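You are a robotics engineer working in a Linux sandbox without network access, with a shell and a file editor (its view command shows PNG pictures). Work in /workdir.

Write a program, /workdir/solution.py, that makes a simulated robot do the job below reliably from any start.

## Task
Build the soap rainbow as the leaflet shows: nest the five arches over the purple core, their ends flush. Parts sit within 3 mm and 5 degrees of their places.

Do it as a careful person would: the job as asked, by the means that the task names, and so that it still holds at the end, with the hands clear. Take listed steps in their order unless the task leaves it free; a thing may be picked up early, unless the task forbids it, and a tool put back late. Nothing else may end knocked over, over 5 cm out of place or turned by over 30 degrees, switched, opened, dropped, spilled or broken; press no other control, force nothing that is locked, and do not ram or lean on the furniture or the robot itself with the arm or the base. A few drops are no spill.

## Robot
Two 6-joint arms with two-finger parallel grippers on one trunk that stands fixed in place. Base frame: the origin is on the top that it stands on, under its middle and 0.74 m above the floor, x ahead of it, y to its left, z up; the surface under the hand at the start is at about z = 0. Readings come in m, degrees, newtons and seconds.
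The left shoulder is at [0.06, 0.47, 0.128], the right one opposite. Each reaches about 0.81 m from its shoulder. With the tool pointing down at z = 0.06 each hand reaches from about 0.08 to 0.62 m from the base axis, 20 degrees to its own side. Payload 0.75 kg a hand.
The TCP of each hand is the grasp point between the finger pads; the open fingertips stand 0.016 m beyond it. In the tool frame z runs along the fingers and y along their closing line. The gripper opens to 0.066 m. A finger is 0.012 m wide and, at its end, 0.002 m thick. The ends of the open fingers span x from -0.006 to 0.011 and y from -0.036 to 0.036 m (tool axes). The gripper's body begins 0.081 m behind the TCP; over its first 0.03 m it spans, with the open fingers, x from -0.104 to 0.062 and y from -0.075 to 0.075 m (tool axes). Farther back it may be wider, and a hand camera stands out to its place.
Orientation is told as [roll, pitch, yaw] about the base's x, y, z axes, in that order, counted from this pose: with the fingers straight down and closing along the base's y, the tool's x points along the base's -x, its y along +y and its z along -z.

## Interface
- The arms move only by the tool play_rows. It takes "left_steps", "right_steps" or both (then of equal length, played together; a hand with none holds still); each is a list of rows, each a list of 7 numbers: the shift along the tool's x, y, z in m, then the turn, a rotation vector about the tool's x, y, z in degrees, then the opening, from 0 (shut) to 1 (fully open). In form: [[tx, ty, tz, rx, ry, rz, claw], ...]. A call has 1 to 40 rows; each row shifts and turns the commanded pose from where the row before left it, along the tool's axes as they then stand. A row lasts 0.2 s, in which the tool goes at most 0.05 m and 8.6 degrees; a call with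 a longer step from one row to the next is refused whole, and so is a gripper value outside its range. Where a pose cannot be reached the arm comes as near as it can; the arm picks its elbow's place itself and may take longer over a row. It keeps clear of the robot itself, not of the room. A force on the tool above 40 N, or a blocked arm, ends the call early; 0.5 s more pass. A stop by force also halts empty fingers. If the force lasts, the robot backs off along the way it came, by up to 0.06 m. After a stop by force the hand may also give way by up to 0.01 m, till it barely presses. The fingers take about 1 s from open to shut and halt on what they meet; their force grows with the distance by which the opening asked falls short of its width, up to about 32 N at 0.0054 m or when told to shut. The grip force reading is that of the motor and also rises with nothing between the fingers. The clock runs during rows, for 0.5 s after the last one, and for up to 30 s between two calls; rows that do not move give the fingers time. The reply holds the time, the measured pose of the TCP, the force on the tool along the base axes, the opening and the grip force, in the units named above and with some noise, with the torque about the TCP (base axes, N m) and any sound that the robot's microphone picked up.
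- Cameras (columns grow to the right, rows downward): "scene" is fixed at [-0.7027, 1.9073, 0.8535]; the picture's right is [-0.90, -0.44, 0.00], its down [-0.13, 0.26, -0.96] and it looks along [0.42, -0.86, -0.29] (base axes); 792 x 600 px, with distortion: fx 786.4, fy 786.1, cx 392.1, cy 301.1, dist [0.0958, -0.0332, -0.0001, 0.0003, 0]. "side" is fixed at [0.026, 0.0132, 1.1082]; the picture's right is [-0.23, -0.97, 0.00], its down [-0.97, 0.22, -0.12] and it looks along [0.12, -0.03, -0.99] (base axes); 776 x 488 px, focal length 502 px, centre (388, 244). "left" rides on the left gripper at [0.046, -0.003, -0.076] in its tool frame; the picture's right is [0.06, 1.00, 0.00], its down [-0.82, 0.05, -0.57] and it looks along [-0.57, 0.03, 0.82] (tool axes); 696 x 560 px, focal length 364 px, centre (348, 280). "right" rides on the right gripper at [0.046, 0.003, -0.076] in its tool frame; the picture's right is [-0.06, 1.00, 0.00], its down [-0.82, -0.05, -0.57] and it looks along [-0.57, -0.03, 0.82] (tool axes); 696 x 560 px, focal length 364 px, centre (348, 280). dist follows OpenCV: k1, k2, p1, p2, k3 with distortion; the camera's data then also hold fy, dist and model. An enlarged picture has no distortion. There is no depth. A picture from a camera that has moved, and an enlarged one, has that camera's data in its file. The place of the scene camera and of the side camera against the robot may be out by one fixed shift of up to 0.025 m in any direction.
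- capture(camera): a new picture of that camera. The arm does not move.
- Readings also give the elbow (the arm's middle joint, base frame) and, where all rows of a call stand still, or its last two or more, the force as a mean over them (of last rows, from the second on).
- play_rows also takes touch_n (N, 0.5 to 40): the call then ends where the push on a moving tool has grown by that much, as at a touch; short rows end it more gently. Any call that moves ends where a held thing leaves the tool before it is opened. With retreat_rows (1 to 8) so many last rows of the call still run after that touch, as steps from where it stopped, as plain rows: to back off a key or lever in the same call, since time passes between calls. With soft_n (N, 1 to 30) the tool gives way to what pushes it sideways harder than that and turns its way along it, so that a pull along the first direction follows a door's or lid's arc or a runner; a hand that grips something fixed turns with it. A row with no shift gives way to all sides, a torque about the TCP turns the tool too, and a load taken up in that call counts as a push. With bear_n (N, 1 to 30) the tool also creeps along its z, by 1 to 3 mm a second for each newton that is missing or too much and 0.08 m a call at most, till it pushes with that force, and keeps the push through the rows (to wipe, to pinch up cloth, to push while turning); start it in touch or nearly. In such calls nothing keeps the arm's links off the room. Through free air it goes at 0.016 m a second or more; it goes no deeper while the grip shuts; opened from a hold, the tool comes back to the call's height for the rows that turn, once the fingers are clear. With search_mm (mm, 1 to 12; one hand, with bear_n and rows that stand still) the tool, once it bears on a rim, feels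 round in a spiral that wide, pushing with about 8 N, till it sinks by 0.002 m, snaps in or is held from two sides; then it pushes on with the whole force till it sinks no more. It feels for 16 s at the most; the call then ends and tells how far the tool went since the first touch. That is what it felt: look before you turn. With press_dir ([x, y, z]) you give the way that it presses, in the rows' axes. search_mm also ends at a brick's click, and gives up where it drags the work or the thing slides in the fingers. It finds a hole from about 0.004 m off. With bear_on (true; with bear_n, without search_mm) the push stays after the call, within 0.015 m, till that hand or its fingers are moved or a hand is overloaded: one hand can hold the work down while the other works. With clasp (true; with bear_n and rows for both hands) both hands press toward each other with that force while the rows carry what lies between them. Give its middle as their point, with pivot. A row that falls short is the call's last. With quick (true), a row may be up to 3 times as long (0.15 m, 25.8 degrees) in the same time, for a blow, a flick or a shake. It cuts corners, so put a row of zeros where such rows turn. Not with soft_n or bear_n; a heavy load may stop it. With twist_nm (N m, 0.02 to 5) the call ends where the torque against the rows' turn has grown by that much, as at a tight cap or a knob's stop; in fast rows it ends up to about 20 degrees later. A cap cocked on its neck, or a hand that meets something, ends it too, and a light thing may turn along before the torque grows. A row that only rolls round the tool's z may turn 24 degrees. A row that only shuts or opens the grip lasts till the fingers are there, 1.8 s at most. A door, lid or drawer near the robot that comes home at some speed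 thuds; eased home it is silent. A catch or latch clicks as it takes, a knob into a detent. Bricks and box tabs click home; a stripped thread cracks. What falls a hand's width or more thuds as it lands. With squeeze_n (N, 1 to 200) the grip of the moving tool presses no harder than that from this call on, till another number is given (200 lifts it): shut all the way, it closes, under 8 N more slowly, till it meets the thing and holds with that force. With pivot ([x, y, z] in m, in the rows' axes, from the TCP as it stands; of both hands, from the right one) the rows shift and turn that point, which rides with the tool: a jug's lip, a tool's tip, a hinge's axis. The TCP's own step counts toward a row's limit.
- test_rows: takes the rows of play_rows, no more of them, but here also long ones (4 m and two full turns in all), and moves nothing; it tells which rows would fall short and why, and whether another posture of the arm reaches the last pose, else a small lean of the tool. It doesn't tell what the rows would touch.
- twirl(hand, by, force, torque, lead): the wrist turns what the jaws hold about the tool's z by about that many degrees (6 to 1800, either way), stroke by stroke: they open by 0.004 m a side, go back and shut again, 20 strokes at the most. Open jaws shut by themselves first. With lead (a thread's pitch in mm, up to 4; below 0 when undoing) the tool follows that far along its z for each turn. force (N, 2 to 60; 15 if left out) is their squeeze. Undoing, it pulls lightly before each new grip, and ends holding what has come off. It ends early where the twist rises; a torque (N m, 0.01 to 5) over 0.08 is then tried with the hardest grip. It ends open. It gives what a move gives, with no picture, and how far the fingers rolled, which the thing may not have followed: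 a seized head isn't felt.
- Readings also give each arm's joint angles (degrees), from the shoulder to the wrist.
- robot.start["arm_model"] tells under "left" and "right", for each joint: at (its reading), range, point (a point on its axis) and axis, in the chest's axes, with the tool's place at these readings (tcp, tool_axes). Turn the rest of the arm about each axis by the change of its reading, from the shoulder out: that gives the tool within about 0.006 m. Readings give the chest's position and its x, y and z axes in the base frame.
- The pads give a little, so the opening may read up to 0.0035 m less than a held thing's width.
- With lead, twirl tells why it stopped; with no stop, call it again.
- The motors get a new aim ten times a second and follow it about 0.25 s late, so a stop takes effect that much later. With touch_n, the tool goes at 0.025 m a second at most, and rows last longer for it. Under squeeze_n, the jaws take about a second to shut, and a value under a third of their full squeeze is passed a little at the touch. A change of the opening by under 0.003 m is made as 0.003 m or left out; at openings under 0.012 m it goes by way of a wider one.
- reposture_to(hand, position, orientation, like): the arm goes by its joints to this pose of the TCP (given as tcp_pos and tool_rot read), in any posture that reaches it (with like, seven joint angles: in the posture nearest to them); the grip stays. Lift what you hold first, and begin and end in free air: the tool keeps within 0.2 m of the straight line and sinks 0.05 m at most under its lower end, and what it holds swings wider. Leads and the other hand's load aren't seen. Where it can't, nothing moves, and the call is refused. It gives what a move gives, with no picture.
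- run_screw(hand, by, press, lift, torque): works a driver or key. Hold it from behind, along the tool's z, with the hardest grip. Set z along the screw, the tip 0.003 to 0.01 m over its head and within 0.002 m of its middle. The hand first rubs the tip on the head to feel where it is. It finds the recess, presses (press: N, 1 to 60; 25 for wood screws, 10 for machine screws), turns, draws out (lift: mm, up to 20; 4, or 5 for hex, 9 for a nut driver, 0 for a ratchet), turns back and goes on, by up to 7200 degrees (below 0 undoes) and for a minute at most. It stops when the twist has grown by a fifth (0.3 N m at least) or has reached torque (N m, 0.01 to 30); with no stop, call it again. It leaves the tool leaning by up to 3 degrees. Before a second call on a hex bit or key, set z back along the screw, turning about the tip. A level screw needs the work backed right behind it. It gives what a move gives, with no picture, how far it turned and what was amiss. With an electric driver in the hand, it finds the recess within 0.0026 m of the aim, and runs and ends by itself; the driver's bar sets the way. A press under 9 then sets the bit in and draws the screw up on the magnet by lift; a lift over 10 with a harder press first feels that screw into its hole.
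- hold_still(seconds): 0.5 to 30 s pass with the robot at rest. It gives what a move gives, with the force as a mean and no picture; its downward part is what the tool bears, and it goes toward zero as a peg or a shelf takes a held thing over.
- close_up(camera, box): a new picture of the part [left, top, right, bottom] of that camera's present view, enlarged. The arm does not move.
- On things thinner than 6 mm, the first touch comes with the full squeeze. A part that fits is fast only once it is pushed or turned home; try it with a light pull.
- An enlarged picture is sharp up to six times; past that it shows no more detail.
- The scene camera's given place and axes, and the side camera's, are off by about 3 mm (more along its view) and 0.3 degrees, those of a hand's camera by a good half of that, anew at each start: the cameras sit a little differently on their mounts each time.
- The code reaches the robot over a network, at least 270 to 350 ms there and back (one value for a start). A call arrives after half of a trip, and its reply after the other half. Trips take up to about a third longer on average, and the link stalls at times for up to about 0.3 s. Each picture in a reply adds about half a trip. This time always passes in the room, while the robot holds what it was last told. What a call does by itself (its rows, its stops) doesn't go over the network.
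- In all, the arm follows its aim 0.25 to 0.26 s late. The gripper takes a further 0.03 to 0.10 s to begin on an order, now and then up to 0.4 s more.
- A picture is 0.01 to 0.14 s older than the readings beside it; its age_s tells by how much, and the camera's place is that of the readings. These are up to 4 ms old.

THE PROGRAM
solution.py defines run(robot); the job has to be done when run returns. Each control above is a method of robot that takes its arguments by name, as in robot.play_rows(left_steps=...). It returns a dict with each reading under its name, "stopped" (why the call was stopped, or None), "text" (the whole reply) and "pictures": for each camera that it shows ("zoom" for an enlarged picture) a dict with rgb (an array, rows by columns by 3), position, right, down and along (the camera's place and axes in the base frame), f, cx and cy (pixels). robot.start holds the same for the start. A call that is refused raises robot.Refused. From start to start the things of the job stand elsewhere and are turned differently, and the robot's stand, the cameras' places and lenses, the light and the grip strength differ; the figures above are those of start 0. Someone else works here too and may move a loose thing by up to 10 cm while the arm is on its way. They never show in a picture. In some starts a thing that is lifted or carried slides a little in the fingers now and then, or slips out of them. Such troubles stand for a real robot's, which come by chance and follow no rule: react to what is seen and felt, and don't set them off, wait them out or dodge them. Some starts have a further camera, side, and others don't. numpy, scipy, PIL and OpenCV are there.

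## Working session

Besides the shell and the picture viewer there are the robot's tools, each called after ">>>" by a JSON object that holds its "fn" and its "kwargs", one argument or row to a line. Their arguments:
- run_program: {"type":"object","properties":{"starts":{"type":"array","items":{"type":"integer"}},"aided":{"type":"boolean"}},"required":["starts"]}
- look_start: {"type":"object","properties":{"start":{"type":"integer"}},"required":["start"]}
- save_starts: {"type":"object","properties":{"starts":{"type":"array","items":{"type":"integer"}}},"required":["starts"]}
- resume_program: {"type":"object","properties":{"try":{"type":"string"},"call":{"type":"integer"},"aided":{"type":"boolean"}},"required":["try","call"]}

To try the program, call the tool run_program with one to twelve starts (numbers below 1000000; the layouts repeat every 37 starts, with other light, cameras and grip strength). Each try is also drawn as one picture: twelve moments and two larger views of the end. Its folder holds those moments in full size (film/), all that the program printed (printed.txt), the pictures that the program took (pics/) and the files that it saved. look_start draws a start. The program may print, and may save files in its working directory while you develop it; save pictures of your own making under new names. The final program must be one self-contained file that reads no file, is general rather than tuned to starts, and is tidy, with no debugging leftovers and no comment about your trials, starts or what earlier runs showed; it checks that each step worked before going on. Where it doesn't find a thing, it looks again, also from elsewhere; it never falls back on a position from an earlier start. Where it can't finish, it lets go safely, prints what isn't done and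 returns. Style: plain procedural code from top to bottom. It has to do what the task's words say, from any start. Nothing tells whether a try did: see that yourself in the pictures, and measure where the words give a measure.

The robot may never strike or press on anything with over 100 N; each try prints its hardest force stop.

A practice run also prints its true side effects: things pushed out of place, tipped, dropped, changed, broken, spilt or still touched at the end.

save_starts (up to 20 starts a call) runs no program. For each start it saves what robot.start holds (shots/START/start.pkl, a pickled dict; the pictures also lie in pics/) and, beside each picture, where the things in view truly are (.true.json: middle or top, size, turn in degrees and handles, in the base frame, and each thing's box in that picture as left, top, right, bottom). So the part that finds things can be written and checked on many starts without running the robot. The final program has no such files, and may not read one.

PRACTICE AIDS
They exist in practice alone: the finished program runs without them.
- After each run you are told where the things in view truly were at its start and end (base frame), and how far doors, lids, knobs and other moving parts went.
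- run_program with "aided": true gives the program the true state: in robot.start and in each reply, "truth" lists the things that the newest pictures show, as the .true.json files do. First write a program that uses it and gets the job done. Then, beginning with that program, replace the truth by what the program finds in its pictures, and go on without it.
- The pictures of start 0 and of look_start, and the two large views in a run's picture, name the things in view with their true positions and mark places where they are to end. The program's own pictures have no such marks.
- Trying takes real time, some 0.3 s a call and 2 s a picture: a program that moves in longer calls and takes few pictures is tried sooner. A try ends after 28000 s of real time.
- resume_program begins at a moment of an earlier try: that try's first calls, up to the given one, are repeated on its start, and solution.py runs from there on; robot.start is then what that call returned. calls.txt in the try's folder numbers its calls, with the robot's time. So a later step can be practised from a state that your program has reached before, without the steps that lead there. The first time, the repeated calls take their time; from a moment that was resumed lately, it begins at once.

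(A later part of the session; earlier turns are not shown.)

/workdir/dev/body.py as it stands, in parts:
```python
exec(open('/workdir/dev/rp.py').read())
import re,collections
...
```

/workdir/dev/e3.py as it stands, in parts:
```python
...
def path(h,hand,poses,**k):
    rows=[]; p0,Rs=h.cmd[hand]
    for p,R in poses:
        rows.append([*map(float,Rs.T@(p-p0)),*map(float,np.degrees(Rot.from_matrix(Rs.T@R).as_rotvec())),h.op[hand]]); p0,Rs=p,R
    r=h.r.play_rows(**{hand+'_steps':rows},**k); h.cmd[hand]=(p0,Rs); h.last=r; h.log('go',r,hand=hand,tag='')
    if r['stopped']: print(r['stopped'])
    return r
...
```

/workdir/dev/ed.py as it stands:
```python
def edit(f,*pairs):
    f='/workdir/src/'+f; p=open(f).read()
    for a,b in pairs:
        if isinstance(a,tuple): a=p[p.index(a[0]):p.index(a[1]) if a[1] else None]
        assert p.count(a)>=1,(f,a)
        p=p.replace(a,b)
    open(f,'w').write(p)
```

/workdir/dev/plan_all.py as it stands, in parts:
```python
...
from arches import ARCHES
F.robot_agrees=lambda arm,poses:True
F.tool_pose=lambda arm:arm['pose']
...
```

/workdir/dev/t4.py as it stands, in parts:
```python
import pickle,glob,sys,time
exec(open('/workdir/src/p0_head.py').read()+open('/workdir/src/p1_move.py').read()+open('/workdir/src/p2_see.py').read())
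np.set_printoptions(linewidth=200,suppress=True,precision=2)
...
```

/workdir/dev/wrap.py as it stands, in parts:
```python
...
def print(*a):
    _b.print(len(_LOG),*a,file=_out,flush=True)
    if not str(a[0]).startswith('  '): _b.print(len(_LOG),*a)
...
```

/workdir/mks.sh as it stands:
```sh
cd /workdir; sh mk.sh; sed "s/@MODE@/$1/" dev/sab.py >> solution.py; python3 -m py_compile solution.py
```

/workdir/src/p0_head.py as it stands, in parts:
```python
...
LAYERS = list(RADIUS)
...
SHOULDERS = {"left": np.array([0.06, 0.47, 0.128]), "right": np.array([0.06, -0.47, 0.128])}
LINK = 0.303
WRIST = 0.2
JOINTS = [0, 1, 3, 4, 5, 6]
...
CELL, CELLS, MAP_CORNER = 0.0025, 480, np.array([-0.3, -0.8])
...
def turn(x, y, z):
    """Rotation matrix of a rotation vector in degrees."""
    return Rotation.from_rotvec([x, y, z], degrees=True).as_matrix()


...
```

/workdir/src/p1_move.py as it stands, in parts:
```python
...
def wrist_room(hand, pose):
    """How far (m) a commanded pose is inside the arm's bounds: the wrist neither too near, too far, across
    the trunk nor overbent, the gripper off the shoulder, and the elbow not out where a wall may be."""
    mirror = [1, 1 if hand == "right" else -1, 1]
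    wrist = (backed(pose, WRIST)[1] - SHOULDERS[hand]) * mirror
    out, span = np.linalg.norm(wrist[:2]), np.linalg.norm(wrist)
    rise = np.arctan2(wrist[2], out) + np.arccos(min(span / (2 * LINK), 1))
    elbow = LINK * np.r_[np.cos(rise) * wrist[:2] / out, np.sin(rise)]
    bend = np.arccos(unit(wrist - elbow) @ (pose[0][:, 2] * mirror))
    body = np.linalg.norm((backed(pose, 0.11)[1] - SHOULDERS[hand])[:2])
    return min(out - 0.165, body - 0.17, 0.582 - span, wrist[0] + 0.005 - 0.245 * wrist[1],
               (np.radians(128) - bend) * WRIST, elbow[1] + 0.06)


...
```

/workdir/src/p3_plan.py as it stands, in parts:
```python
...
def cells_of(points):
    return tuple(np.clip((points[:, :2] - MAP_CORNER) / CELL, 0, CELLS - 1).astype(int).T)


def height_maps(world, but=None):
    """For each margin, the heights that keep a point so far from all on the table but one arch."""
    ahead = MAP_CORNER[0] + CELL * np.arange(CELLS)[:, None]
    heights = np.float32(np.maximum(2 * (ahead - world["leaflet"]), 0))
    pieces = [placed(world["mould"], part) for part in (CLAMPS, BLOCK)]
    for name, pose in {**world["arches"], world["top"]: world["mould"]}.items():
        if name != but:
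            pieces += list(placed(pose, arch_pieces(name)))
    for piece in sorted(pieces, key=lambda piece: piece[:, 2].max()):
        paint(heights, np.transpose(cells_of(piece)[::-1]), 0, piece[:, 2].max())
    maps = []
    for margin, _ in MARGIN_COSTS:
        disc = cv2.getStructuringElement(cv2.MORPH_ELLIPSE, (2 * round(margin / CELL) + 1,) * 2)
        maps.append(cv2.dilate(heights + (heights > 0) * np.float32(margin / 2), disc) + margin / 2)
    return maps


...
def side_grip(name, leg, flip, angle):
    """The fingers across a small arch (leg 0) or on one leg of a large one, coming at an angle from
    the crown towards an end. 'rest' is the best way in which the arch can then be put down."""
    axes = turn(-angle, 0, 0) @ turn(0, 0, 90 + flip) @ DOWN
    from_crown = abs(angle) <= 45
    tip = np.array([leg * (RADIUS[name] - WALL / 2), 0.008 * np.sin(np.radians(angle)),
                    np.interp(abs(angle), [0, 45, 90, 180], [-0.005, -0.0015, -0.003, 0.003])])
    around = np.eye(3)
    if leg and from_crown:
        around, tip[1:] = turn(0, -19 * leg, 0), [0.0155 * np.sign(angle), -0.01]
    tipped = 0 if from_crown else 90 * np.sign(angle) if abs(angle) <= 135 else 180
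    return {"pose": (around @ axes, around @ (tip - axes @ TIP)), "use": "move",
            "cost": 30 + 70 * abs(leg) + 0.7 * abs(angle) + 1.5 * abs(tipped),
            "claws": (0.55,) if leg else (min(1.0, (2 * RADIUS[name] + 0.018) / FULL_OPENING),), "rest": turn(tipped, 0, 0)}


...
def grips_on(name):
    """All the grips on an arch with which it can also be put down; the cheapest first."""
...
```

```bash
cd /workdir && cat > /tmp/e4.py <<'E'
import sys; sys.path.insert(0,'/workdir/dev')
from ed import edit
edit('p0_head.py',('LINK = 0.303\n','BASE_RADIUS, BASE_HEIGHT = 0.115, 0.088\nLINK = 0.303\n'))
edit('p1_move.py',('body - 0.17,','body - 0.155,'))
edit('p3_plan.py',
('turn(0, -19 * leg, 0), [0.0155 * np.sign(angle), -0.01]','turn(0, -22 * leg, 0), [0.0155 * np.sign(angle), -0.008]'),
('(0.55,) if leg','(0.45,) if leg'),
('''    maps = []
''','''    for x, y in zip(*cells_of(np.array(list(SHOULDERS.values())))):
        cv2.circle(heights, (y, x), round(BASE_RADIUS / CELL), BASE_HEIGHT, -1)
    maps = []
'''))
E
python3 /tmp/e4.py && sh mks.sh side && cat > /tmp/t.py <<'E'
exec(open('/workdir/dev/rp.py').read())
for n in LAYERS[1:]:
    print(n,[(round(g['cost']),np.round(-g['pose'][0][:,2],2).tolist()) for g in grips_on(n) if (abs(g['pose'][0][0,1])>.9 and 60<g['cost']<140)])
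E
python3 /tmp/t.py | sed 's/np.float64//g'; sed -i "s/F.robot_agrees=lambda arm,poses:True/F.robot_agrees=lambda arm,poses:True/; s/line=\[\]$/line=[]; world['builder']=arm/" dev/plan_all.py; python3 dev/plan_all.py 26 29 28 31 24
```

```text
blue [(62, [-0.0, -0.71, 0.71]), (62, [-0.0, 0.71, 0.71])]
green [(62, [-0.0, -0.71, 0.71]), (62, [-0.0, 0.71, 0.71])]
yellow [(132, [0.26, -0.71, 0.66]), (132, [0.26, 0.71, 0.66]), (132, [-0.26, -0.71, 0.66]), (132, [-0.26, 0.71, 0.66])]
orange [(132, [0.26, -0.71, 0.66]), (132, [0.26, 0.71, 0.66]), (132, [-0.26, -0.71, 0.66]), (132, [-0.26, 0.71, 0.66])]
red [(132, [0.26, -0.71, 0.66]), (132, [0.26, 0.71, 0.66]), (132, [-0.26, -0.71, 0.66]), (132, [-0.26, 0.71, 0.66])]
26 b NONE[ 0.027 -0.32 ]; g e55/5
29 
28 g e40/4; y sq14; r e65/9
31 b e42/5; g e45/5; o e35/6
24 r e61/8
```

>>> {"fn": "run_program", "kwargs": {
  "starts": [35,36,10],
  "aided": true
}}

```text
start 35: the program ran to its end; ended at 1797 s after 651 calls; force stops 0; side effects: none; picture: runs/022_start35/film.png
truly, at the start (base frame, m): blue soap arch middle [0.339, -0.284, 0.013], turned -21.0 degrees; green soap arch middle [0.342, -0.141, 0.017], turned -50.0 degrees; yellow soap arch middle [0.265, 0.064, 0.02], turned -145.0 degrees; orange soap arch middle [0.235, -0.264, 0.024], turned 143.0 degrees; red soap arch middle [0.135, -0.122, 0.027], turned -82.0 degrees; stamp leaflet middle [0.529, 0.36, 0.133], turned -90.0 degrees; green letter block middle [0.315, 0.45, 0.021], turned -90.0 degrees; purple letter block middle [0.315, 0.42, 0.021], turned -90.0 degrees; orange letter block middle [0.315, 0.39, 0.021], turned -90.0 degrees; blue letter block middle [0.315, 0.36, 0.021], turned -90.0 degrees; yellow letter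 block middle [0.315, 0.33, 0.021], turned -90.0 degrees; letter rack middle [0.315, 0.36, 0.006], turned -90.0 degrees; red letter block middle [0.315, 0.3, 0.021], turned -90.0 degrees; teal letter block middle [0.315, 0.27, 0.021], turned -90.0 degrees; soap stamp body middle [0.217, 0.36, 0.02], turned -90.0 degrees; clamp frame middle [0.29, 0.188, 0.004], turned 0.0 degrees
truly, at the end (base frame, m): blue soap arch middle [0.241, -0.099, 0.033], turned 90.0 degrees; green soap arch middle [0.24, -0.098, 0.037], turned 90.0 degrees; yellow soap arch middle [0.24, -0.098, 0.04], turned 90.0 degrees; orange soap arch middle [0.241, -0.098, 0.044], turned 90.0 degrees; red soap arch middle [0.241, -0.099, 0.047], turned 90.0 degrees; orange letter block middle [0.315, 0.39, 0.021], turned -90.0 degrees; purple letter block middle [0.315, 0.42, 0.021], turned -90.0 degrees; blue letter block middle [0.315, 0.36, 0.021], turned -90.0 degrees; green letter block middle [0.315, 0.45, 0.021], turned -90.0 degrees; yellow letter block middle [0.315, 0.33, 0.021], turned -90.0 degrees; soap stamp body middle [0.217, 0.36, 0.02], turned -90.0 degrees; letter rack middle [0.315, 0.36, 0.006], turned -90.0 degrees; red letter block middle [0.315, 0.3, 0.021], turned -90.0 degrees; teal letter block middle [0.315, 0.27, 0.021], turned -90.0 degrees; stamp leaflet middle [0.529, 0.36, 0.133], turned -90.0 degrees; clamp frame middle [0.29, 0.188, 0.004], turned 0.0 degrees
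44 The blue arch is not where it should be; looking for it.
94 move cut short: stopped in row 21 (right hand): the arm was blocked; the commanded pose is now the measured one
95 The blue arch is not where it should be; looking for it.
107 move cut short: stopped in row 15 (right hand): the arm was blocked; the commanded pose is now the measured one
180 The green arch is not where it should be; looking for it.
298 The yellow arch is not where it should be; looking for it.
311 The yellow arch is not where it should be; looking for it.
324 The yellow arch is not where it should be; looking for it.
337 The yellow arch is not where it should be; looking for it.
439 The orange arch is not where it should be; looking for it.
558 The red arch is not where it should be; looking for it.
571 The red arch is not where it should be; looking for it.
650 The rainbow is built.

start 36: the program ran to its end; ended at 2223 s after 830 calls; force stops 0; side effects: none; picture: runs/022_start36/film.png
truly, at the start (base frame, m): blue soap arch middle [0.147, -0.145, 0.013], turned 42.0 degrees; green soap arch middle [0.128, -0.003, 0.017], turned 2.0 degrees; yellow soap arch middle [0.34, 0.043, 0.02], turned 6.0 degrees; orange soap arch middle [0.262, -0.28, 0.024], turned -117.0 degrees; red soap arch middle [0.234, 0.095, 0.027], turned -180.0 degrees; clamp frame middle [0.29, 0.188, 0.004], turned 0.0 degrees; rainbow leaflet middle [0.556, -0.203, 0.133], turned -75.0 degrees; rainbow mould middle [0.24, -0.1, 0.02], turned -90.0 degrees; teal letter block middle [0.315, 0.27, 0.021], turned -90.0 degrees; red letter block middle [0.315, 0.3, 0.021], turned -90.0 degrees; yellow letter block middle [0.315, 0.33, 0.021], turned -90.0 degrees; blue letter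 block middle [0.315, 0.36, 0.021], turned -90.0 degrees; letter rack middle [0.315, 0.36, 0.006], turned -90.0 degrees; stamp leaflet middle [0.529, 0.36, 0.133], turned -90.0 degrees; orange letter block middle [0.315, 0.39, 0.021], turned -90.0 degrees; soap stamp body middle [0.217, 0.36, 0.02], turned -90.0 degrees
truly, at the end (base frame, m): blue soap arch middle [0.238, -0.101, 0.033], turned 90.0 degrees; green soap arch middle [0.239, -0.1, 0.037], turned -90.0 degrees; yellow soap arch middle [0.238, -0.1, 0.04], turned -90.0 degrees; orange soap arch middle [0.239, -0.1, 0.044], turned -90.0 degrees; red soap arch middle [0.238, -0.1, 0.047], turned 90.0 degrees; orange letter block middle [0.315, 0.39, 0.021], turned -90.0 degrees; purple letter block middle [0.315, 0.42, 0.021], turned -90.0 degrees; blue letter block middle [0.315, 0.36, 0.021], turned -90.0 degrees; green letter block middle [0.315, 0.45, 0.021], turned -90.0 degrees; yellow letter block middle [0.315, 0.33, 0.021], turned -90.0 degrees; soap stamp body middle [0.217, 0.36, 0.02], turned -90.0 degrees; letter rack middle [0.315, 0.36, 0.006], turned -90.0 degrees; red letter block middle [0.315, 0.3, 0.021], turned -90.0 degrees; teal letter block middle [0.315, 0.27, 0.021], turned -90.0 degrees; stamp leaflet middle [0.529, 0.36, 0.133], turned -90.0 degrees; clamp frame middle [0.29, 0.188, 0.004], turned 0.0 degrees
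 move cut short: stopped in row 3 (right hand): the arm was blocked; the commanded pose is now the measured one
245 The green arch is not where it should be; looking for it.
265 The green arch is not where it should be; looking for it.
273 move cut short: stopped in row 3 (right hand): the arm was blocked; the commanded pose is now the measured one
287 The green arch is not where it should be; looking for it.
295 move cut short: stopped in row 3 (right hand): the arm was blocked; the commanded pose is now the measured one
307 The green arch is not where it should be; looking for it.
315 move cut short: stopped in row 3 (right hand): the arm was blocked; the commanded pose is now the measured one
328 The green arch is not where it should be; looking for it.
334 move cut short: stopped in row 10 (right hand): the arm was blocked; the commanded pose is now the measured one
349 The green arch is not where it should be; looking for it.
357 move cut short: stopped in row 3 (right hand): the arm was blocked; the commanded pose is now the measured one
369 The green arch is not where it should be; looking for it.
375 move cut short: stopped in row 10 (right hand): the arm was blocked; the commanded pose is now the measured one
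389 The green arch is not where it should be; looking for it.
395 move cut short: stopped in row 10 (right hand): the arm was blocked; the commanded pose is now the measured one
409 The green arch is not where it should be; looking for it.
417 move cut short: stopped in row 3 (right hand): the arm was blocked; the commanded pose is now the measured one
429 The green arch is not where it should be; looking for it.
437 move cut short: stopped in row 2 (right hand): the arm was blocked (forearm on something outside); the commanded pose is now the measured one
460 move cut short: stopped in row 2 (right hand): the arm was blocked; the commanded pose is now the measured one
532 The yellow arch is not where it should be; looking for it.
622 The orange arch is not where it should be; looking for it.
645 The orange arch is not where it should be; looking for it.
762 move cut short: stopped in row 8 (right hand): the held thing left the tool; the commanded pose is now the measured one
764 The red arch is not where it should be; looking for it.
791 move cut short: stopped in row 15 (right hand): the held thing left the tool; the commanded pose is now the measured one
793 The red arch is not where it should be; looking for it.
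829 The rainbow is built.

start 10: the program ran to its end; ended at 1814 s after 660 calls; force stops 0; side effects: none; picture: runs/022_start10/film.png
truly, at the start (base frame, m): blue soap arch middle [0.269, -0.235, 0.013], turned 4.0 degrees; green soap arch middle [0.2, 0.073, 0.017], turned 61.0 degrees; yellow soap arch middle [0.173, -0.321, 0.02], turned -116.0 degrees; orange soap arch middle [0.393, -0.097, 0.024], turned 3.0 degrees; red soap arch middle [0.308, 0.089, 0.027], turned 75.0 degrees; rainbow mould middle [0.24, -0.1, 0.02], turned -90.0 degrees; clamp frame middle [0.29, 0.188, 0.004], turned 0.0 degrees; rainbow leaflet middle [0.561, -0.105, 0.133], turned -90.0 degrees; teal letter block middle [0.315, 0.27, 0.021], turned -90.0 degrees; red letter block middle [0.315, 0.3, 0.021], turned -90.0 degrees; yellow letter block middle [0.315, 0.33, 0.021], turned -90.0 degrees; blue letter block middle [0.315, 0.36, 0.021], turned -90.0 degrees; letter rack middle [0.315, 0.36, 0.006], turned -90.0 degrees; soap stamp body middle [0.217, 0.36, 0.02], turned -90.0 degrees; orange letter block middle [0.315, 0.39, 0.021], turned -90.0 degrees
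truly, at the end (base frame, m): blue soap arch middle [0.24, -0.1, 0.033], turned -90.0 degrees; green soap arch middle [0.24, -0.101, 0.037], turned -90.0 degrees; yellow soap arch middle [0.239, -0.1, 0.04], turned -90.0 degrees; orange soap arch middle [0.24, -0.101, 0.044], turned -90.0 degrees; red soap arch middle [0.239, -0.101, 0.047], turned -90.0 degrees; orange letter block middle [0.315, 0.39, 0.021], turned -90.0 degrees; purple letter block middle [0.315, 0.42, 0.021], turned -90.0 degrees; blue letter block middle [0.315, 0.36, 0.021], turned -90.0 degrees; green letter block middle [0.315, 0.45, 0.021], turned -90.0 degrees; yellow letter block middle [0.315, 0.33, 0.021], turned -90.0 degrees; soap stamp body middle [0.217, 0.36, 0.02], turned -90.0 degrees; letter rack middle [0.315, 0.36, 0.006], turned -90.0 degrees; red letter block middle [0.315, 0.3, 0.021], turned -90.0 degrees; teal letter block middle [0.315, 0.27, 0.021], turned -90.0 degrees; stamp leaflet middle [0.529, 0.36, 0.133], turned -90.0 degrees; clamp frame middle [0.29, 0.188, 0.004], turned 0.0 degrees
43 The blue arch is not where it should be; looking for it.
157 The green arch is not where it should be; looking for it.
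247 move cut short: stopped in row 7 (right hand): the held thing left the tool; the commanded pose is now the measured one
249 The green arch is not where it should be; looking for it.
278 The yellow arch is not where it should be; looking for it.
368 move cut short: stopped in row 6 (right hand): the held thing left the tool; the commanded pose is now the measured one
370 The orange arch is not where it should be; looking for it.
393 move cut short: stopped in row 7 (right hand): the held thing left the tool; the commanded pose is now the measured one
395 The orange arch is not where it should be; looking for it.
469 The red arch is not where it should be; looking for it.
513 The red arch is not where it should be; looking for it.
536 move cut short: stopped in row 19 (right hand): the held thing left the tool; the commanded pose is now the measured one
538 The red arch is not where it should be; looking for it.
584 The red arch is not where it should be; looking for it.
607 The red arch is not where it should be; looking for it.
659 The rainbow is built.
```

```bash
cd /workdir; ls; wc -l src/*.py; cat src/p0_head.py src/p1_move.py
```

```text
__pycache__
dev
final.py
mk.sh
mks.sh
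pics
runs
shots
solution.py
src
src_v1
src_v2
src_v3
start0
v
  157 src/p0_head.py
  149 src/p1_move.py
  289 src/p2_see.py
  213 src/p3_plan.py
  356 src/p4_job.py
 1164 total
"""Build the soap rainbow: nest five arches over the purple core of the mould.

The right hand builds; the left one only brings it arches that it cannot take. The hand
cameras do all the measuring. A pose is a pair (axes, place) in the base frame. An arch's
frame, like the mould's, lies at the middle of its curve: x across its width, y along its
length, z towards its crown.
"""
from functools import lru_cache
from itertools import product

import cv2
import numpy as np
from scipy.spatial.transform import Rotation

# The parts (m), from the core outwards, and their colours (hue from, hue to, least saturation).
RADIUS = {"purple": 0.011, "blue": 0.018, "green": 0.025, "yellow": 0.032, "orange": 0.039, "red": 0.046}
HUES = {"purple": (255, 310, 0.2), "blue": (190, 250, 0.15), "green": (80, 160, 0.3),
        "yellow": (41, 65, 0.65), "orange": (15, 33, 0.74), "red": (-15, 14, 0.4)}
LAYERS = list(RADIUS)
HALF_LENGTH = 0.02235
LEG = 0.008
WALL = 0.0065
CORE_HEIGHT = 0.028
RIM = -0.0037
BLOCK = np.array([[0.07, 0.046, RIM], [-0.07, 0.046, RIM], [-0.07, -0.046, RIM], [0.07, -0.046, RIM]])
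POCKET = np.array([[0.047, 0.023, RIM], [-0.047, 0.023, RIM], [-0.047, -0.023, RIM], [0.047, -0.023, RIM]])
CLAMPS = BLOCK * [1.23, 1.26, 0] + [0, 0, 0.014 - CORE_HEIGHT]
LIES = [(0, 0), (0, 55), (0, 115), (0, 180), (45, 0), (90, 0), (135, 0)]
TABLE_RGB = np.array([125.0, 97.0, 68.0])

# The robot.
DOWN = np.diag([-1.0, 1.0, -1.0])
SHOULDERS = {"left": np.array([0.06, 0.47, 0.128]), "right": np.array([0.06, -0.47, 0.128])}
BASE_RADIUS, BASE_HEIGHT = 0.115, 0.088
LINK = 0.303
WRIST = 0.2
JOINTS = [0, 1, 3, 4, 5, 6]
DEAD_BAND = np.radians([0.38, 0.7, -0.65, 0.5, 0.55, 0.6])
FULL_OPENING = 0.066
FINGER = np.array([[0.0126, 0.0101, -0.005], [0.0086, 0, 0.016], [-0.0017, 0, 0.016], [-0.0061, 0, -0.01]])
TIP = np.array([0.0035, 0, 0.016])
SQUEEZE = 20
BITE = 0.01
SURVEY = [(-0.27, 0), (-0.17, 0), (-0.1, 6), (-0.05, 15), (0.0, 25), (-0.38, 0), (-0.44, -8)]
SAG_LIMIT = np.array([0.015, 0.015, 0.018, 4, 4, 4])
TRAVEL_HEIGHT = 0.14
HOVER = 0.016

# The height map of the table, and what it costs to come within a margin of anything on it.
CELL, CELLS, MAP_CORNER = 0.0025, 480, np.array([-0.3, -0.8])
MARGIN_COSTS = [(0.012, 4), (0.008, 10), (0.004, 40), (0.001, np.inf)]


# ---------------------------------------------------------------- geometry

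def unit(vectors):
    return vectors / (np.linalg.norm(vectors, axis=-1, keepdims=True) + 1e-12)


def turn(x, y, z):
    """Rotation matrix of a rotation vector in degrees."""
    return Rotation.from_rotvec([x, y, z], degrees=True).as_matrix()


def degrees_of(matrix):
    """Rotation vector, in degrees, of a rotation matrix."""
    return Rotation.from_matrix(matrix).as_rotvec(degrees=True)


def placed(pose, points):
    return points @ pose[0].T + pose[1]


def compose(first, second):
    return first[0] @ second[0], placed(first, second[1])


def inverse(pose):
    return pose[0].T, -pose[1] @ pose[0]


def shifted(pose, shift):
    return pose[0], pose[1] + shift


def gap(pose, goal):
    """How far a pose is off its goal, along (m) and about (degrees) the goal's axes."""
    axes, place = compose(inverse(goal), pose)
    return place, degrees_of(axes)


def facing(pose, direction):
    """The pose of a two-ended part, counted so that its x points with the direction."""
    return pose if pose[0][:, 0] @ direction >= 0 else (pose[0] @ turn(0, 0, 180), pose[1])


def upright(pose, height):
    """The same place and heading, standing level at the height."""
    return turn(0, 0, np.degrees(np.arctan2(-pose[0][0, 1], pose[0][1, 1]))), np.r_[pose[1][:2], height]


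def levelled(pose):
    """A pose that is nearly square to the table, made exactly so."""
    axes, place = pose
    up = max([*axes.T, *-axes.T], key=lambda axis: axis[2])
    return (turn(*np.degrees(np.cross(up, [0, 0, 1]))) @ axes if up[2] > 0.98 else axes), place


def backed(pose, distance):
    return shifted(pose, -distance * pose[0][:, 2])


def leaning(lean_x, lean_y, yaw):
    """Tool axes: fingers down, turned by yaw, then leant about the base's x and y."""
    return turn(lean_x, lean_y, 0) @ turn(0, 0, yaw) @ DOWN


def lean_of(hand, pose):
    """The inverse of leaning, with the yaw that the wrist's roll can take; and that roll."""
    along = pose[0][:, 2]
    lean = unit(np.cross([0, 0, -1], along)) * np.degrees(np.arccos(np.clip(-along[2], -1, 1)))
    yaw = degrees_of(turn(*-lean) @ pose[0] @ DOWN)[2]
    wrist = pose[1] - WRIST * along - SHOULDERS[hand]
    heading = np.degrees(np.arctan2(wrist[1], wrist[0]))
    roll = (yaw - heading + 180) % 360 - 180
    return np.array([lean[0], lean[1], heading + roll]), roll


def arch_corners(name, inset=0.0):
    """Points along the two outer rims of an arch; with the wall as inset, along the inner ones."""
    angle = np.linspace(0, np.pi, 37)
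    across = (RADIUS[name] - inset) * np.r_[1, np.cos(angle), -1]
    up = np.r_[-LEG, (RADIUS[name] - inset) * np.sin(angle), -LEG]
    return np.vstack([np.c_[across, np.full(len(up), end), up] for end in (-HALF_LENGTH, HALF_LENGTH)])


def arch_pieces(name):
    """An arch cut into convex pieces, each given by its eight corners."""
    rims = np.vstack([arch_corners(name, inset).reshape(2, -1, 3) for inset in (0, WALL)])[:, np.r_[0, 1:38:3, 38]]
    return np.vstack([rims[:, :-1], rims[:, 1:]]).swapaxes(0, 1)


def arch_outline(name, eye):
    """The edges, as starts and ends, at which an arch turns away from an eye in its frame."""
    outer, inner = (arch_corners(name, inset).reshape(2, -1, 3) for inset in (0, WALL))
    one, other = np.hstack([outer, inner[:, ::-1]])
    after = np.roll(np.arange(len(one)), -1)
    facets = (np.cross(one[after] - one, eye - one)[:, 1] > 0).astype(int)
    sense = np.r_[facets - (eye[1] < -HALF_LENGTH), facets - (eye[1] > HALF_LENGTH), facets - np.roll(facets, 1)]
    starts, ends = np.vstack([one, other[after], other]), np.vstack([one[after], other, one])
    return np.vstack([starts[sense > 0], ends[sense < 0]]), np.vstack([ends[sense > 0], starts[sense < 0]])


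def grounded(name, pose):
    """An arch that is at or near the table's height, set exactly on it."""
    lowest = placed(levelled(pose), arch_corners(name))[:, 2].min()
    return shifted(levelled(pose), [0, 0, -lowest if lowest < 0.011 else 0])

# ---------------------------------------------------------------- moving

def read_pose(reply, hand):
    axes = Rotation.from_euler("xyz", reply[hand + "_tool_rot"], degrees=True).as_matrix() @ DOWN
    return axes, np.array(reply[hand + "_tcp_pos"], float)


def camera_pose(picture):
    axes = Rotation.from_matrix(np.array([picture["right"], picture["down"], picture["along"]]).T)
    return axes.as_matrix(), np.array(picture["position"], float)


def new_arm(robot, hand):
    """What is known of an arm. 'aim' is its commanded pose and 'sag' how far it rests off that;
    'skew' turns its readings into the true orientation; 'mount' is its camera in the tool frame."""
    pose = read_pose(robot.start, hand)
    return {"robot": robot, "hand": hand, "reply": robot.start, "aim": pose, "claw": 1.0, "width": 0.0,
            "sag": np.zeros(6), "skew": np.eye(3), "gain": np.ones(3), "mount_error": np.zeros(3),
            "mount": compose(inverse(pose), camera_pose(robot.start["pictures"][hand]))}


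def tool_pose(arm):
    axes, place = read_pose(arm["reply"], arm["hand"])
    return arm["skew"] @ axes, place


def opening(arm):
    return arm["reply"][arm["hand"] + "_opening"]


def rows_through(arm, aims):
    rows = []
    for before, after in zip([arm["aim"]] + aims, aims):
        rows.append(np.r_[(*gap(after, before), arm["claw"])].tolist())
    return {arm["hand"] + "_steps": rows}


def play(arm, aims, **options):
    """Send the hand through commanded poses. False if it was stopped on the way."""
    for first in range(0, len(aims), 40):
        part = aims[first:first + 40]
        arm["reply"] = arm["robot"].play_rows(**rows_through(arm, part), **options)
        arm["aim"] = part[-1]
        reached = read_pose(arm["reply"], arm["hand"])
        shift, twist = gap(reached, arm["aim"])
        if arm["reply"]["stopped"] or np.linalg.norm(shift) > 0.045 or np.linalg.norm(twist) > 10:
            print("move cut short:", arm["reply"]["stopped"] or "out of reach")
            arm["aim"] = reached
            return False
    return True


def aim_for(arm, pose):
    """The pose to command so that the tool comes to rest at the given one."""
    return turn(*-arm["sag"][3:]) @ arm["skew"].T @ pose[0], pose[1] - arm["sag"][:3]


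def way_between(hand, start, end, step, swing=6):
    """Poses along the straight line, rolling the way round that the wrist allows."""
    lean_from, lean_to = lean_of(hand, start)[0], lean_of(hand, end)[0]
    count = 1 + int(max(np.linalg.norm(end[1] - start[1]) / step, np.linalg.norm(lean_to - lean_from) / swing))
    return [(leaning(*(lean_from + share * (lean_to - lean_from))), start[1] + share * (end[1] - start[1]))
            for share in np.arange(1, count + 1) / count]


def wrist_room(hand, pose):
    """How far (m) a commanded pose is inside the arm's bounds: the wrist neither too near, too far, across
    the trunk nor overbent, the gripper off the shoulder, and the elbow not out where a wall may be."""
    mirror = [1, 1 if hand == "right" else -1, 1]
    wrist = (backed(pose, WRIST)[1] - SHOULDERS[hand]) * mirror
    out, span = np.linalg.norm(wrist[:2]), np.linalg.norm(wrist)
    rise = np.arctan2(wrist[2], out) + np.arccos(min(span / (2 * LINK), 1))
    elbow = LINK * np.r_[np.cos(rise) * wrist[:2] / out, np.sin(rise)]
    bend = np.arccos(unit(wrist - elbow) @ (pose[0][:, 2] * mirror))
    body = np.linalg.norm((backed(pose, 0.11)[1] - SHOULDERS[hand])[:2])
    return min(out - 0.165, body - 0.155, 0.582 - span, wrist[0] + 0.005 - 0.245 * wrist[1],
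               (np.radians(128) - bend) * WRIST, elbow[1] + 0.06)


def eased(hand, pose):
    """A pose on the way, leant just so far that it comes within the arm's bounds."""
    middle = SHOULDERS[hand] + [0.25, 0.25 if hand == "right" else -0.25, 0]
    poses = [pose]
    while wrist_room(hand, pose) < 0.003 and len(poses) < 50 and pose[0][2, 2] < -0.6:
        towards = unit((middle - backed(pose, WRIST)[1]) * [1, 1, 0])
        pose = turn(*np.cross([0, 0, 1], towards)) @ pose[0], pose[1]
        poses.append(pose)
    return max(poses, key=lambda pose: wrist_room(hand, pose))


def glide(arm, poses, step=0.025):
    hand, aims = arm["hand"], [arm["aim"]]
    for pose in poses:
        for aim in way_between(hand, aims[-1], aim_for(arm, pose), step):
            aims += way_between(hand, aims[-1], eased(hand, aim), 0.04, 7)
    return play(arm, aims[1:] + aims[-1:])


def travel(arm, pose, height=TRAVEL_HEIGHT):
    """Up to the height, across, and down to the pose."""
    axes, place = tool_pose(arm)
    rise = [(axes, np.r_[place[:2], height])] if place[2] < height - 0.015 else []
    above = [(pose[0], np.r_[pose[1][:2], height])] if pose[1][2] < height else []
    return glide(arm, rise + above + [pose])


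def friction_band(arm):
    """The tool's shift and turn when every joint is led across its friction."""
    model = arm["robot"].start["arm_model"][arm["hand"]]
    angles = arm["reply"][arm["hand"] + "_joint angles"]
    link, joints = (np.eye(3), np.zeros(3)), []
    for i in JOINTS:
        axis, point = unit(np.array(model["axis"][i], float)), np.array(model["point"][i], float)
        joints.append((link[0] @ axis, placed(link, point)))
        swing = turn(*axis * (angles[i] - model["at"][i]))
        link = compose(link, (swing, point - swing @ point))
    tcp = placed(link, np.array(model["tcp"], float))
    return DEAD_BAND @ np.array([np.r_[np.cross(axis, tcp - point), np.degrees(axis)] for axis, point in joints])


def shake_to(arm, pose, strongest=1.5):
    """Go to a near pose and rock the joints, less and less, so that friction lets them reach it."""
    aim, band = aim_for(arm, pose), friction_band(arm)
    aims = way_between(arm["hand"], arm["aim"], aim, 0.005, 3)
    for i, size in enumerate(np.linspace(strongest, 0.5, 12)):
        rock = (-1) ** i * size * band
        aims += [(turn(*rock[3:]) @ aim[0], aim[1] + rock[:3])] * 2
    return play(arm, aims + [aim] * 2)


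def settle(arm, pose, within):
    """Bring the tool to a near pose in free air, learning how it sags there."""
    for _ in range(3):
        if not shake_to(arm, pose):
            return False
        axes, place = tool_pose(arm)
        error = np.r_[place - pose[1], degrees_of(axes @ pose[0].T)]
        close = np.linalg.norm(error[:3]) < within
        arm["sag"] = np.clip(arm["sag"] + error * (0.5 if close else 0.9), -SAG_LIMIT, SAG_LIMIT)
        if close:
            break
    return True


def set_claw(arm, claw):
    arm["claw"] = claw
    return play(arm, [arm["aim"]] * 7, squeeze_n=SQUEEZE)
```

```bash
cd /workdir; cat src/p3_plan.py
```

```text
# ---------------------------------------------------------------- planning

@lru_cache
def hand_points(claw):
    """Points on the fingers and on the underside of the gripper's body, in the tool frame."""
    fingers = [[x, side * (claw * FULL_OPENING / 2 + out), TIP[2] - back]
               for back in np.linspace(0, 0.08, 9) for side in (-1, 1) for out in (0, 0.002 + back / 2)
               for x in (-0.002 - back / 6, 0.009 + back / 5)]
    body = [[x, y, -0.081] for x in np.linspace(-0.104, 0.062, 10) for y in np.linspace(-0.075, 0.075, 9)]
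    return np.array(fingers + body)


def cells_of(points):
    return tuple(np.clip((points[:, :2] - MAP_CORNER) / CELL, 0, CELLS - 1).astype(int).T)


def height_maps(world, but=None):
    """For each margin, the heights that keep a point so far from all on the table but one arch."""
    ahead = MAP_CORNER[0] + CELL * np.arange(CELLS)[:, None]
    heights = np.float32(np.maximum(2 * (ahead - world["leaflet"]), 0))
    pieces = [placed(world["mould"], part) for part in (CLAMPS, BLOCK)]
    for name, pose in {**world["arches"], world["top"]: world["mould"]}.items():
        if name != but:
            pieces += list(placed(pose, arch_pieces(name)))
    for piece in sorted(pieces, key=lambda piece: piece[:, 2].max()):
        paint(heights, np.transpose(cells_of(piece)[::-1]), 0, piece[:, 2].max())
    for x, y in zip(*cells_of(np.array(list(SHOULDERS.values())))):
        cv2.circle(heights, (y, x), round(BASE_RADIUS / CELL), BASE_HEIGHT, -1)
    maps = []
    for margin, _ in MARGIN_COSTS:
        disc = cv2.getStructuringElement(cv2.MORPH_ELLIPSE, (2 * round(margin / CELL) + 1,) * 2)
        maps.append(cv2.dilate(heights + (heights > 0) * np.float32(margin / 2), disc) + margin / 2)
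    return maps


def crowding(maps, points):
    """The cost of having these points close to, or in, the table and what stands on it."""
    cells = cells_of(points)
    return sum(cost for heights, (_, cost) in zip(maps, MARGIN_COSTS) if np.any(points[:, 2] < heights[cells]))


def stands_free(maps, name, pose):
    """The cost of standing an arch at a pose on the table, by how near its neighbours are."""
    points = placed(pose, np.vstack([arch_corners(name)[::3] * [1, share, 1] for share in (1, 0.3)]))
    return crowding(maps, points * [1, 1, 0] + [0, 0, 0.01])


def pose_cost(arm, maps, pose, hand):
    """The cost of working at a pose with the hand's points; infinite where that cannot be."""
    if pose[0][2, 2] > -0.62:
        return np.inf
    aim = aim_for(arm, pose)
    if min(wrist_room(arm["hand"], backed(aim, distance)) for distance in (0, 0.02)) < 0.01:
        return np.inf
    if abs(lean_of(arm["hand"], aim)[1]) > 160:
        return np.inf
    return crowding(maps, placed(pose, hand))


def robot_agrees(arm, poses):
    """Ask the robot itself whether it can get to the poses, one after the other, from above."""
    hand, aims = arm["hand"], [arm["aim"]]
    for pose in [(poses[0][0], np.r_[poses[0][1][:2], TRAVEL_HEIGHT])] + poses:
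        aims += [eased(hand, aim) for aim in way_between(hand, aims[-1], aim_for(arm, pose), 0.1, 30)]
    return "every row is in reach" in arm["robot"].test_rows(**rows_through(arm, aims[1:]))["text"]


def first_possible(arm, choices):
    """The cheapest choice whose poses the arm can reach, or None."""
    choices = sorted((choice for choice in choices if choice["cost"] < np.inf), key=lambda choice: choice["cost"])
    return next((choice for choice in choices[:80] if robot_agrees(arm, choice["poses"])), None)


def end_grip(name, yaw, pitch, roll):
    """A finger on each end of the crown. Square, it can nest the arch; pitched, move it. Rolled or
    askew, the soap would squirt out, so it can only twist the arch round on the table."""
    askew = abs((yaw + 90) % 180 - 90)
    use = "twist" if askew or abs(roll) > 8 else "move" if abs(pitch) > 7 or abs(roll) > 4 else "nest"
    axes = turn(0, 0, yaw) @ turn(0, pitch, 0) @ turn(roll, 0, 0) @ DOWN
    rise = HALF_LENGTH * abs(np.sin(np.radians(roll)))
    bite = {"nest": BITE - rise, "move": BITE + 0.004, "twist": WALL + rise}[use]
    return {"pose": (axes, [0, 0, RADIUS[name] - WALL / 2] + axes @ ([0, 0, bite - WALL / 2] - TIP)), "use": use,
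            "cost": {"nest": 0, "move": 25, "twist": 60}[use] + 0.7 * abs(pitch) + 1.5 * abs(roll) + askew,
            "claws": (1.0,) if askew else (1.0, 0.85), "rest": np.eye(3)}


def side_grip(name, leg, flip, angle):
    """The fingers across a small arch (leg 0) or on one leg of a large one, coming at an angle from
    the crown towards an end. 'rest' is the best way in which the arch can then be put down."""
    axes = turn(-angle, 0, 0) @ turn(0, 0, 90 + flip) @ DOWN
    from_crown = abs(angle) <= 45
    tip = np.array([leg * (RADIUS[name] - WALL / 2), 0.008 * np.sin(np.radians(angle)),
                    np.interp(abs(angle), [0, 45, 90, 180], [-0.005, -0.0015, -0.003, 0.003])])
    around = np.eye(3)
    if leg and from_crown:
        around, tip[1:] = turn(0, -22 * leg, 0), [0.0155 * np.sign(angle), -0.008]
    tipped = 0 if from_crown else 90 * np.sign(angle) if abs(angle) <= 135 else 180
    return {"pose": (around @ axes, around @ (tip - axes @ TIP)), "use": "move",
            "cost": 30 + 70 * abs(leg) + 0.7 * abs(angle) + 1.5 * abs(tipped),
            "claws": (0.45,) if leg else (min(1.0, (2 * RADIUS[name] + 0.018) / FULL_OPENING),), "rest": turn(tipped, 0, 0)}


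def foot_grip(name, leg, flip):
    """A finger on each end of one foot, to lay an arch that leans on its side down on its back."""
    axes = turn(0, 135 * leg, 0) @ turn(0, 0, flip) @ DOWN
    return {"pose": (axes, [leg * (RADIUS[name] - WALL / 2), 0, -LEG / 2] + axes @ ([0, 0, 0.007] - TIP)),
            "use": "move", "cost": 420, "claws": (1.0, 0.85), "rest": turn(180, 0, 0)}


@lru_cache
def grips_on(name):
    """All the grips on an arch with which it can also be put down; the cheapest first."""
    grips = [end_grip(name, flip + askew, pitch, roll) for flip, askew, pitch, roll
             in product((0, 180), (0, -20, 20), range(-42, 43, 7), range(-32, 33, 4)) if not askew or abs(roll) <= 20]
    legs = (0,) if 2 * RADIUS[name] < FULL_OPENING - 0.012 else (-1, 1)
    grips += [side_grip(name, leg, flip, angle) for leg, flip, angle in product(legs, (0, 180), range(-165, 181, 15))
              if leg == 0 or abs(angle) >= 45]
    grips += [foot_grip(name, leg, flip) for leg, flip in product((-1, 1), (0, 180))]
    return sorted((grip for grip in grips if 0.001 < placed(
        compose(grounded(name, (grip["rest"], np.zeros(3))), grip["pose"]), hand_points(grip["claws"][-1]))[:, 2].min()),
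        key=lambda grip: grip["cost"])


def twist_of(arch, pose):
    """The tool's and the arch's poses while the wrist rolls till the fingers' closing line is level."""
    roll = (np.degrees(np.arctan2(pose[0][2, 1], pose[0][2, 0] + 1e-6)) + 90) % 180 - 90
    tools = [(pose[0] @ turn(0, 0, angle), pose[1]) for angle in np.linspace(0, roll, 5)]
    return [(tool, (upright(tool, 0)[0], arch[1])) for tool in tools]


def grip_choices(arm, world, name):
    """The grips that an arm may have on an arch as it lies, each with the 'claw' to come with."""
    maps, arch = height_maps(world, name), world["arches"][name]
    yaw_now = lean_of(arm["hand"], tool_pose(arm))[0][2]
    for grip in grips_on(name):
        if grip["use"] == "twist" and arch[0][2, 2] < 0.98:
            continue
        pose = compose(arch, grip["pose"])
        for claw in grip["claws"]:
            cost = grip["cost"] + 6 * (claw < grip["claws"][0]) + pose_cost(arm, maps, pose, hand_points(claw))
            if cost < np.inf:
                twist = twist_of(arch, pose) if grip["use"] == "twist" else []
                cost += max((pose_cost(arm, maps, tool, hand_points(0.85)) + stands_free(maps, name, turned)
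                             for tool, turned in twist), default=0)
                cost += abs(lean_of(arm["hand"], pose)[0][2] - yaw_now) / 60
                cost += sum(8 for failed in world["failed"]
                            if np.linalg.norm(failed[1] - pose[1]) < 0.015 and np.trace(failed[0].T @ pose[0]) > 2.9)
                yield {**grip, "cost": cost, "claw": claw, "poses": [pose] + [tool for tool, _ in twist[1:]]}


def choose_grip(arm, world, name):
    return first_possible(arm, grip_choices(arm, world, name))


def needs_helper(helper, world, name):
    """Whether the left hand can take an arch much better than the right one."""
    best = min((choice["cost"] for choice in grip_choices(helper, world, name)), default=np.inf)
    grip = choose_grip(world["builder"], world, name)
    return best + 50 < (np.inf if grip is None else grip["cost"])


def choose_spot(arm, world, name, grip, held):
    """A free 'spot' on the table for the held arch, where the right hand can grip it in a better way."""
    maps, choices, hand = height_maps(world, name), [], hand_points(grip["claw"])
    rest = grounded(name, (grip["rest"], np.zeros(3)))
    better = [other for other in grips_on(name)
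              if other["use"] != "twist" and compose(rest, other["pose"])[0][2, 2] < -0.62]
    better = [other for other in better if other["cost"] == better[0]["cost"]]
    clear = [0, 0, max(0.002 - placed(compose(rest, inverse(held)), hand)[:, 2].min(), 0)]
    axes, place = tool_pose(arm)
    for x, y, yaw in product(np.arange(0.16, 0.37, 0.02), np.arange(-0.46, 0.07, 0.02), range(0, 360, 30)):
        spot = turn(0, 0, yaw) @ rest[0], rest[1] + [x, y, 0]
        pose = shifted(compose(spot, inverse(held)), clear)
        cost = 3 * stands_free(maps, name, spot)
        if cost < 200:
            cost += pose_cost(arm, maps, pose, hand)
        if cost < 200:
            # The arch will not come to stand exactly there, so the next grip needs room all round.
            cost += min(max(pose_cost(world["builder"], maps, shifted(compose(spot, other["pose"]), off),
                                      hand_points(other["claws"][0]))
                            for off in ([-0.01, 0, 0], [0, 0.015, 0], [0, -0.012, 0])) for other in better)
            cost += 30 * (np.linalg.norm(pose[1] - place) + abs(x - 0.26)) + np.linalg.norm(degrees_of(pose[0] @ axes.T)) / 45
            choices.append({"cost": cost, "poses": [pose], "spot": spot})
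    return first_possible(arm, choices)


def choose_viewpoints(arm, world, place):
    """Three poses from which the camera sees a place from well apart."""
    maps, hand = height_maps(world), hand_points(1.0)
    poses = [backed((leaning(*angles), place), 0.12) for angles in product(*[range(-40, 41, 10)] * 2, range(-90, 270, 45))]
    poses = [pose for pose in poses if pose_cost(arm, maps, pose, hand) == 0 and pose[0][2, 2] < -0.75]
    rays = [unit(place - placed(pose, arm["mount"][1])) for pose in poses]
    yaws = [lean_of(arm["hand"], pose)[0][2] for pose in poses]
    yaw, taken, chosen = lean_of(arm["hand"], tool_pose(arm))[0][2], [], []
    for _ in range(3):
        choice = first_possible(arm, [
            {"cost": ray[2] + abs(turned - yaw) / 900 + 2 * max([ray @ other for other in taken] + [0.7]),
             "poses": [pose], "ray": ray} for pose, ray, turned in zip(poses, rays, yaws)])
        if choice is not None:
            taken.append(choice["ray"])
            chosen += choice["poses"]
    return chosen


def clear_height(arm, world, name, held, goal):
    """The height of the TCP at which the hand and its arch pass over everything on the way to a goal."""
    heights = height_maps(world, name)[0]
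    load = np.vstack([hand_points(0.7), placed(held, arch_corners(name))])
    way = [tool_pose(arm)] + way_between(arm["hand"], tool_pose(arm), goal, 0.01)
    points = np.vstack([placed((axes, place * [1, 1, 0]), load) for axes, place in way])
    return (heights[cells_of(points)] - points[:, 2]).max() + 0.014
```

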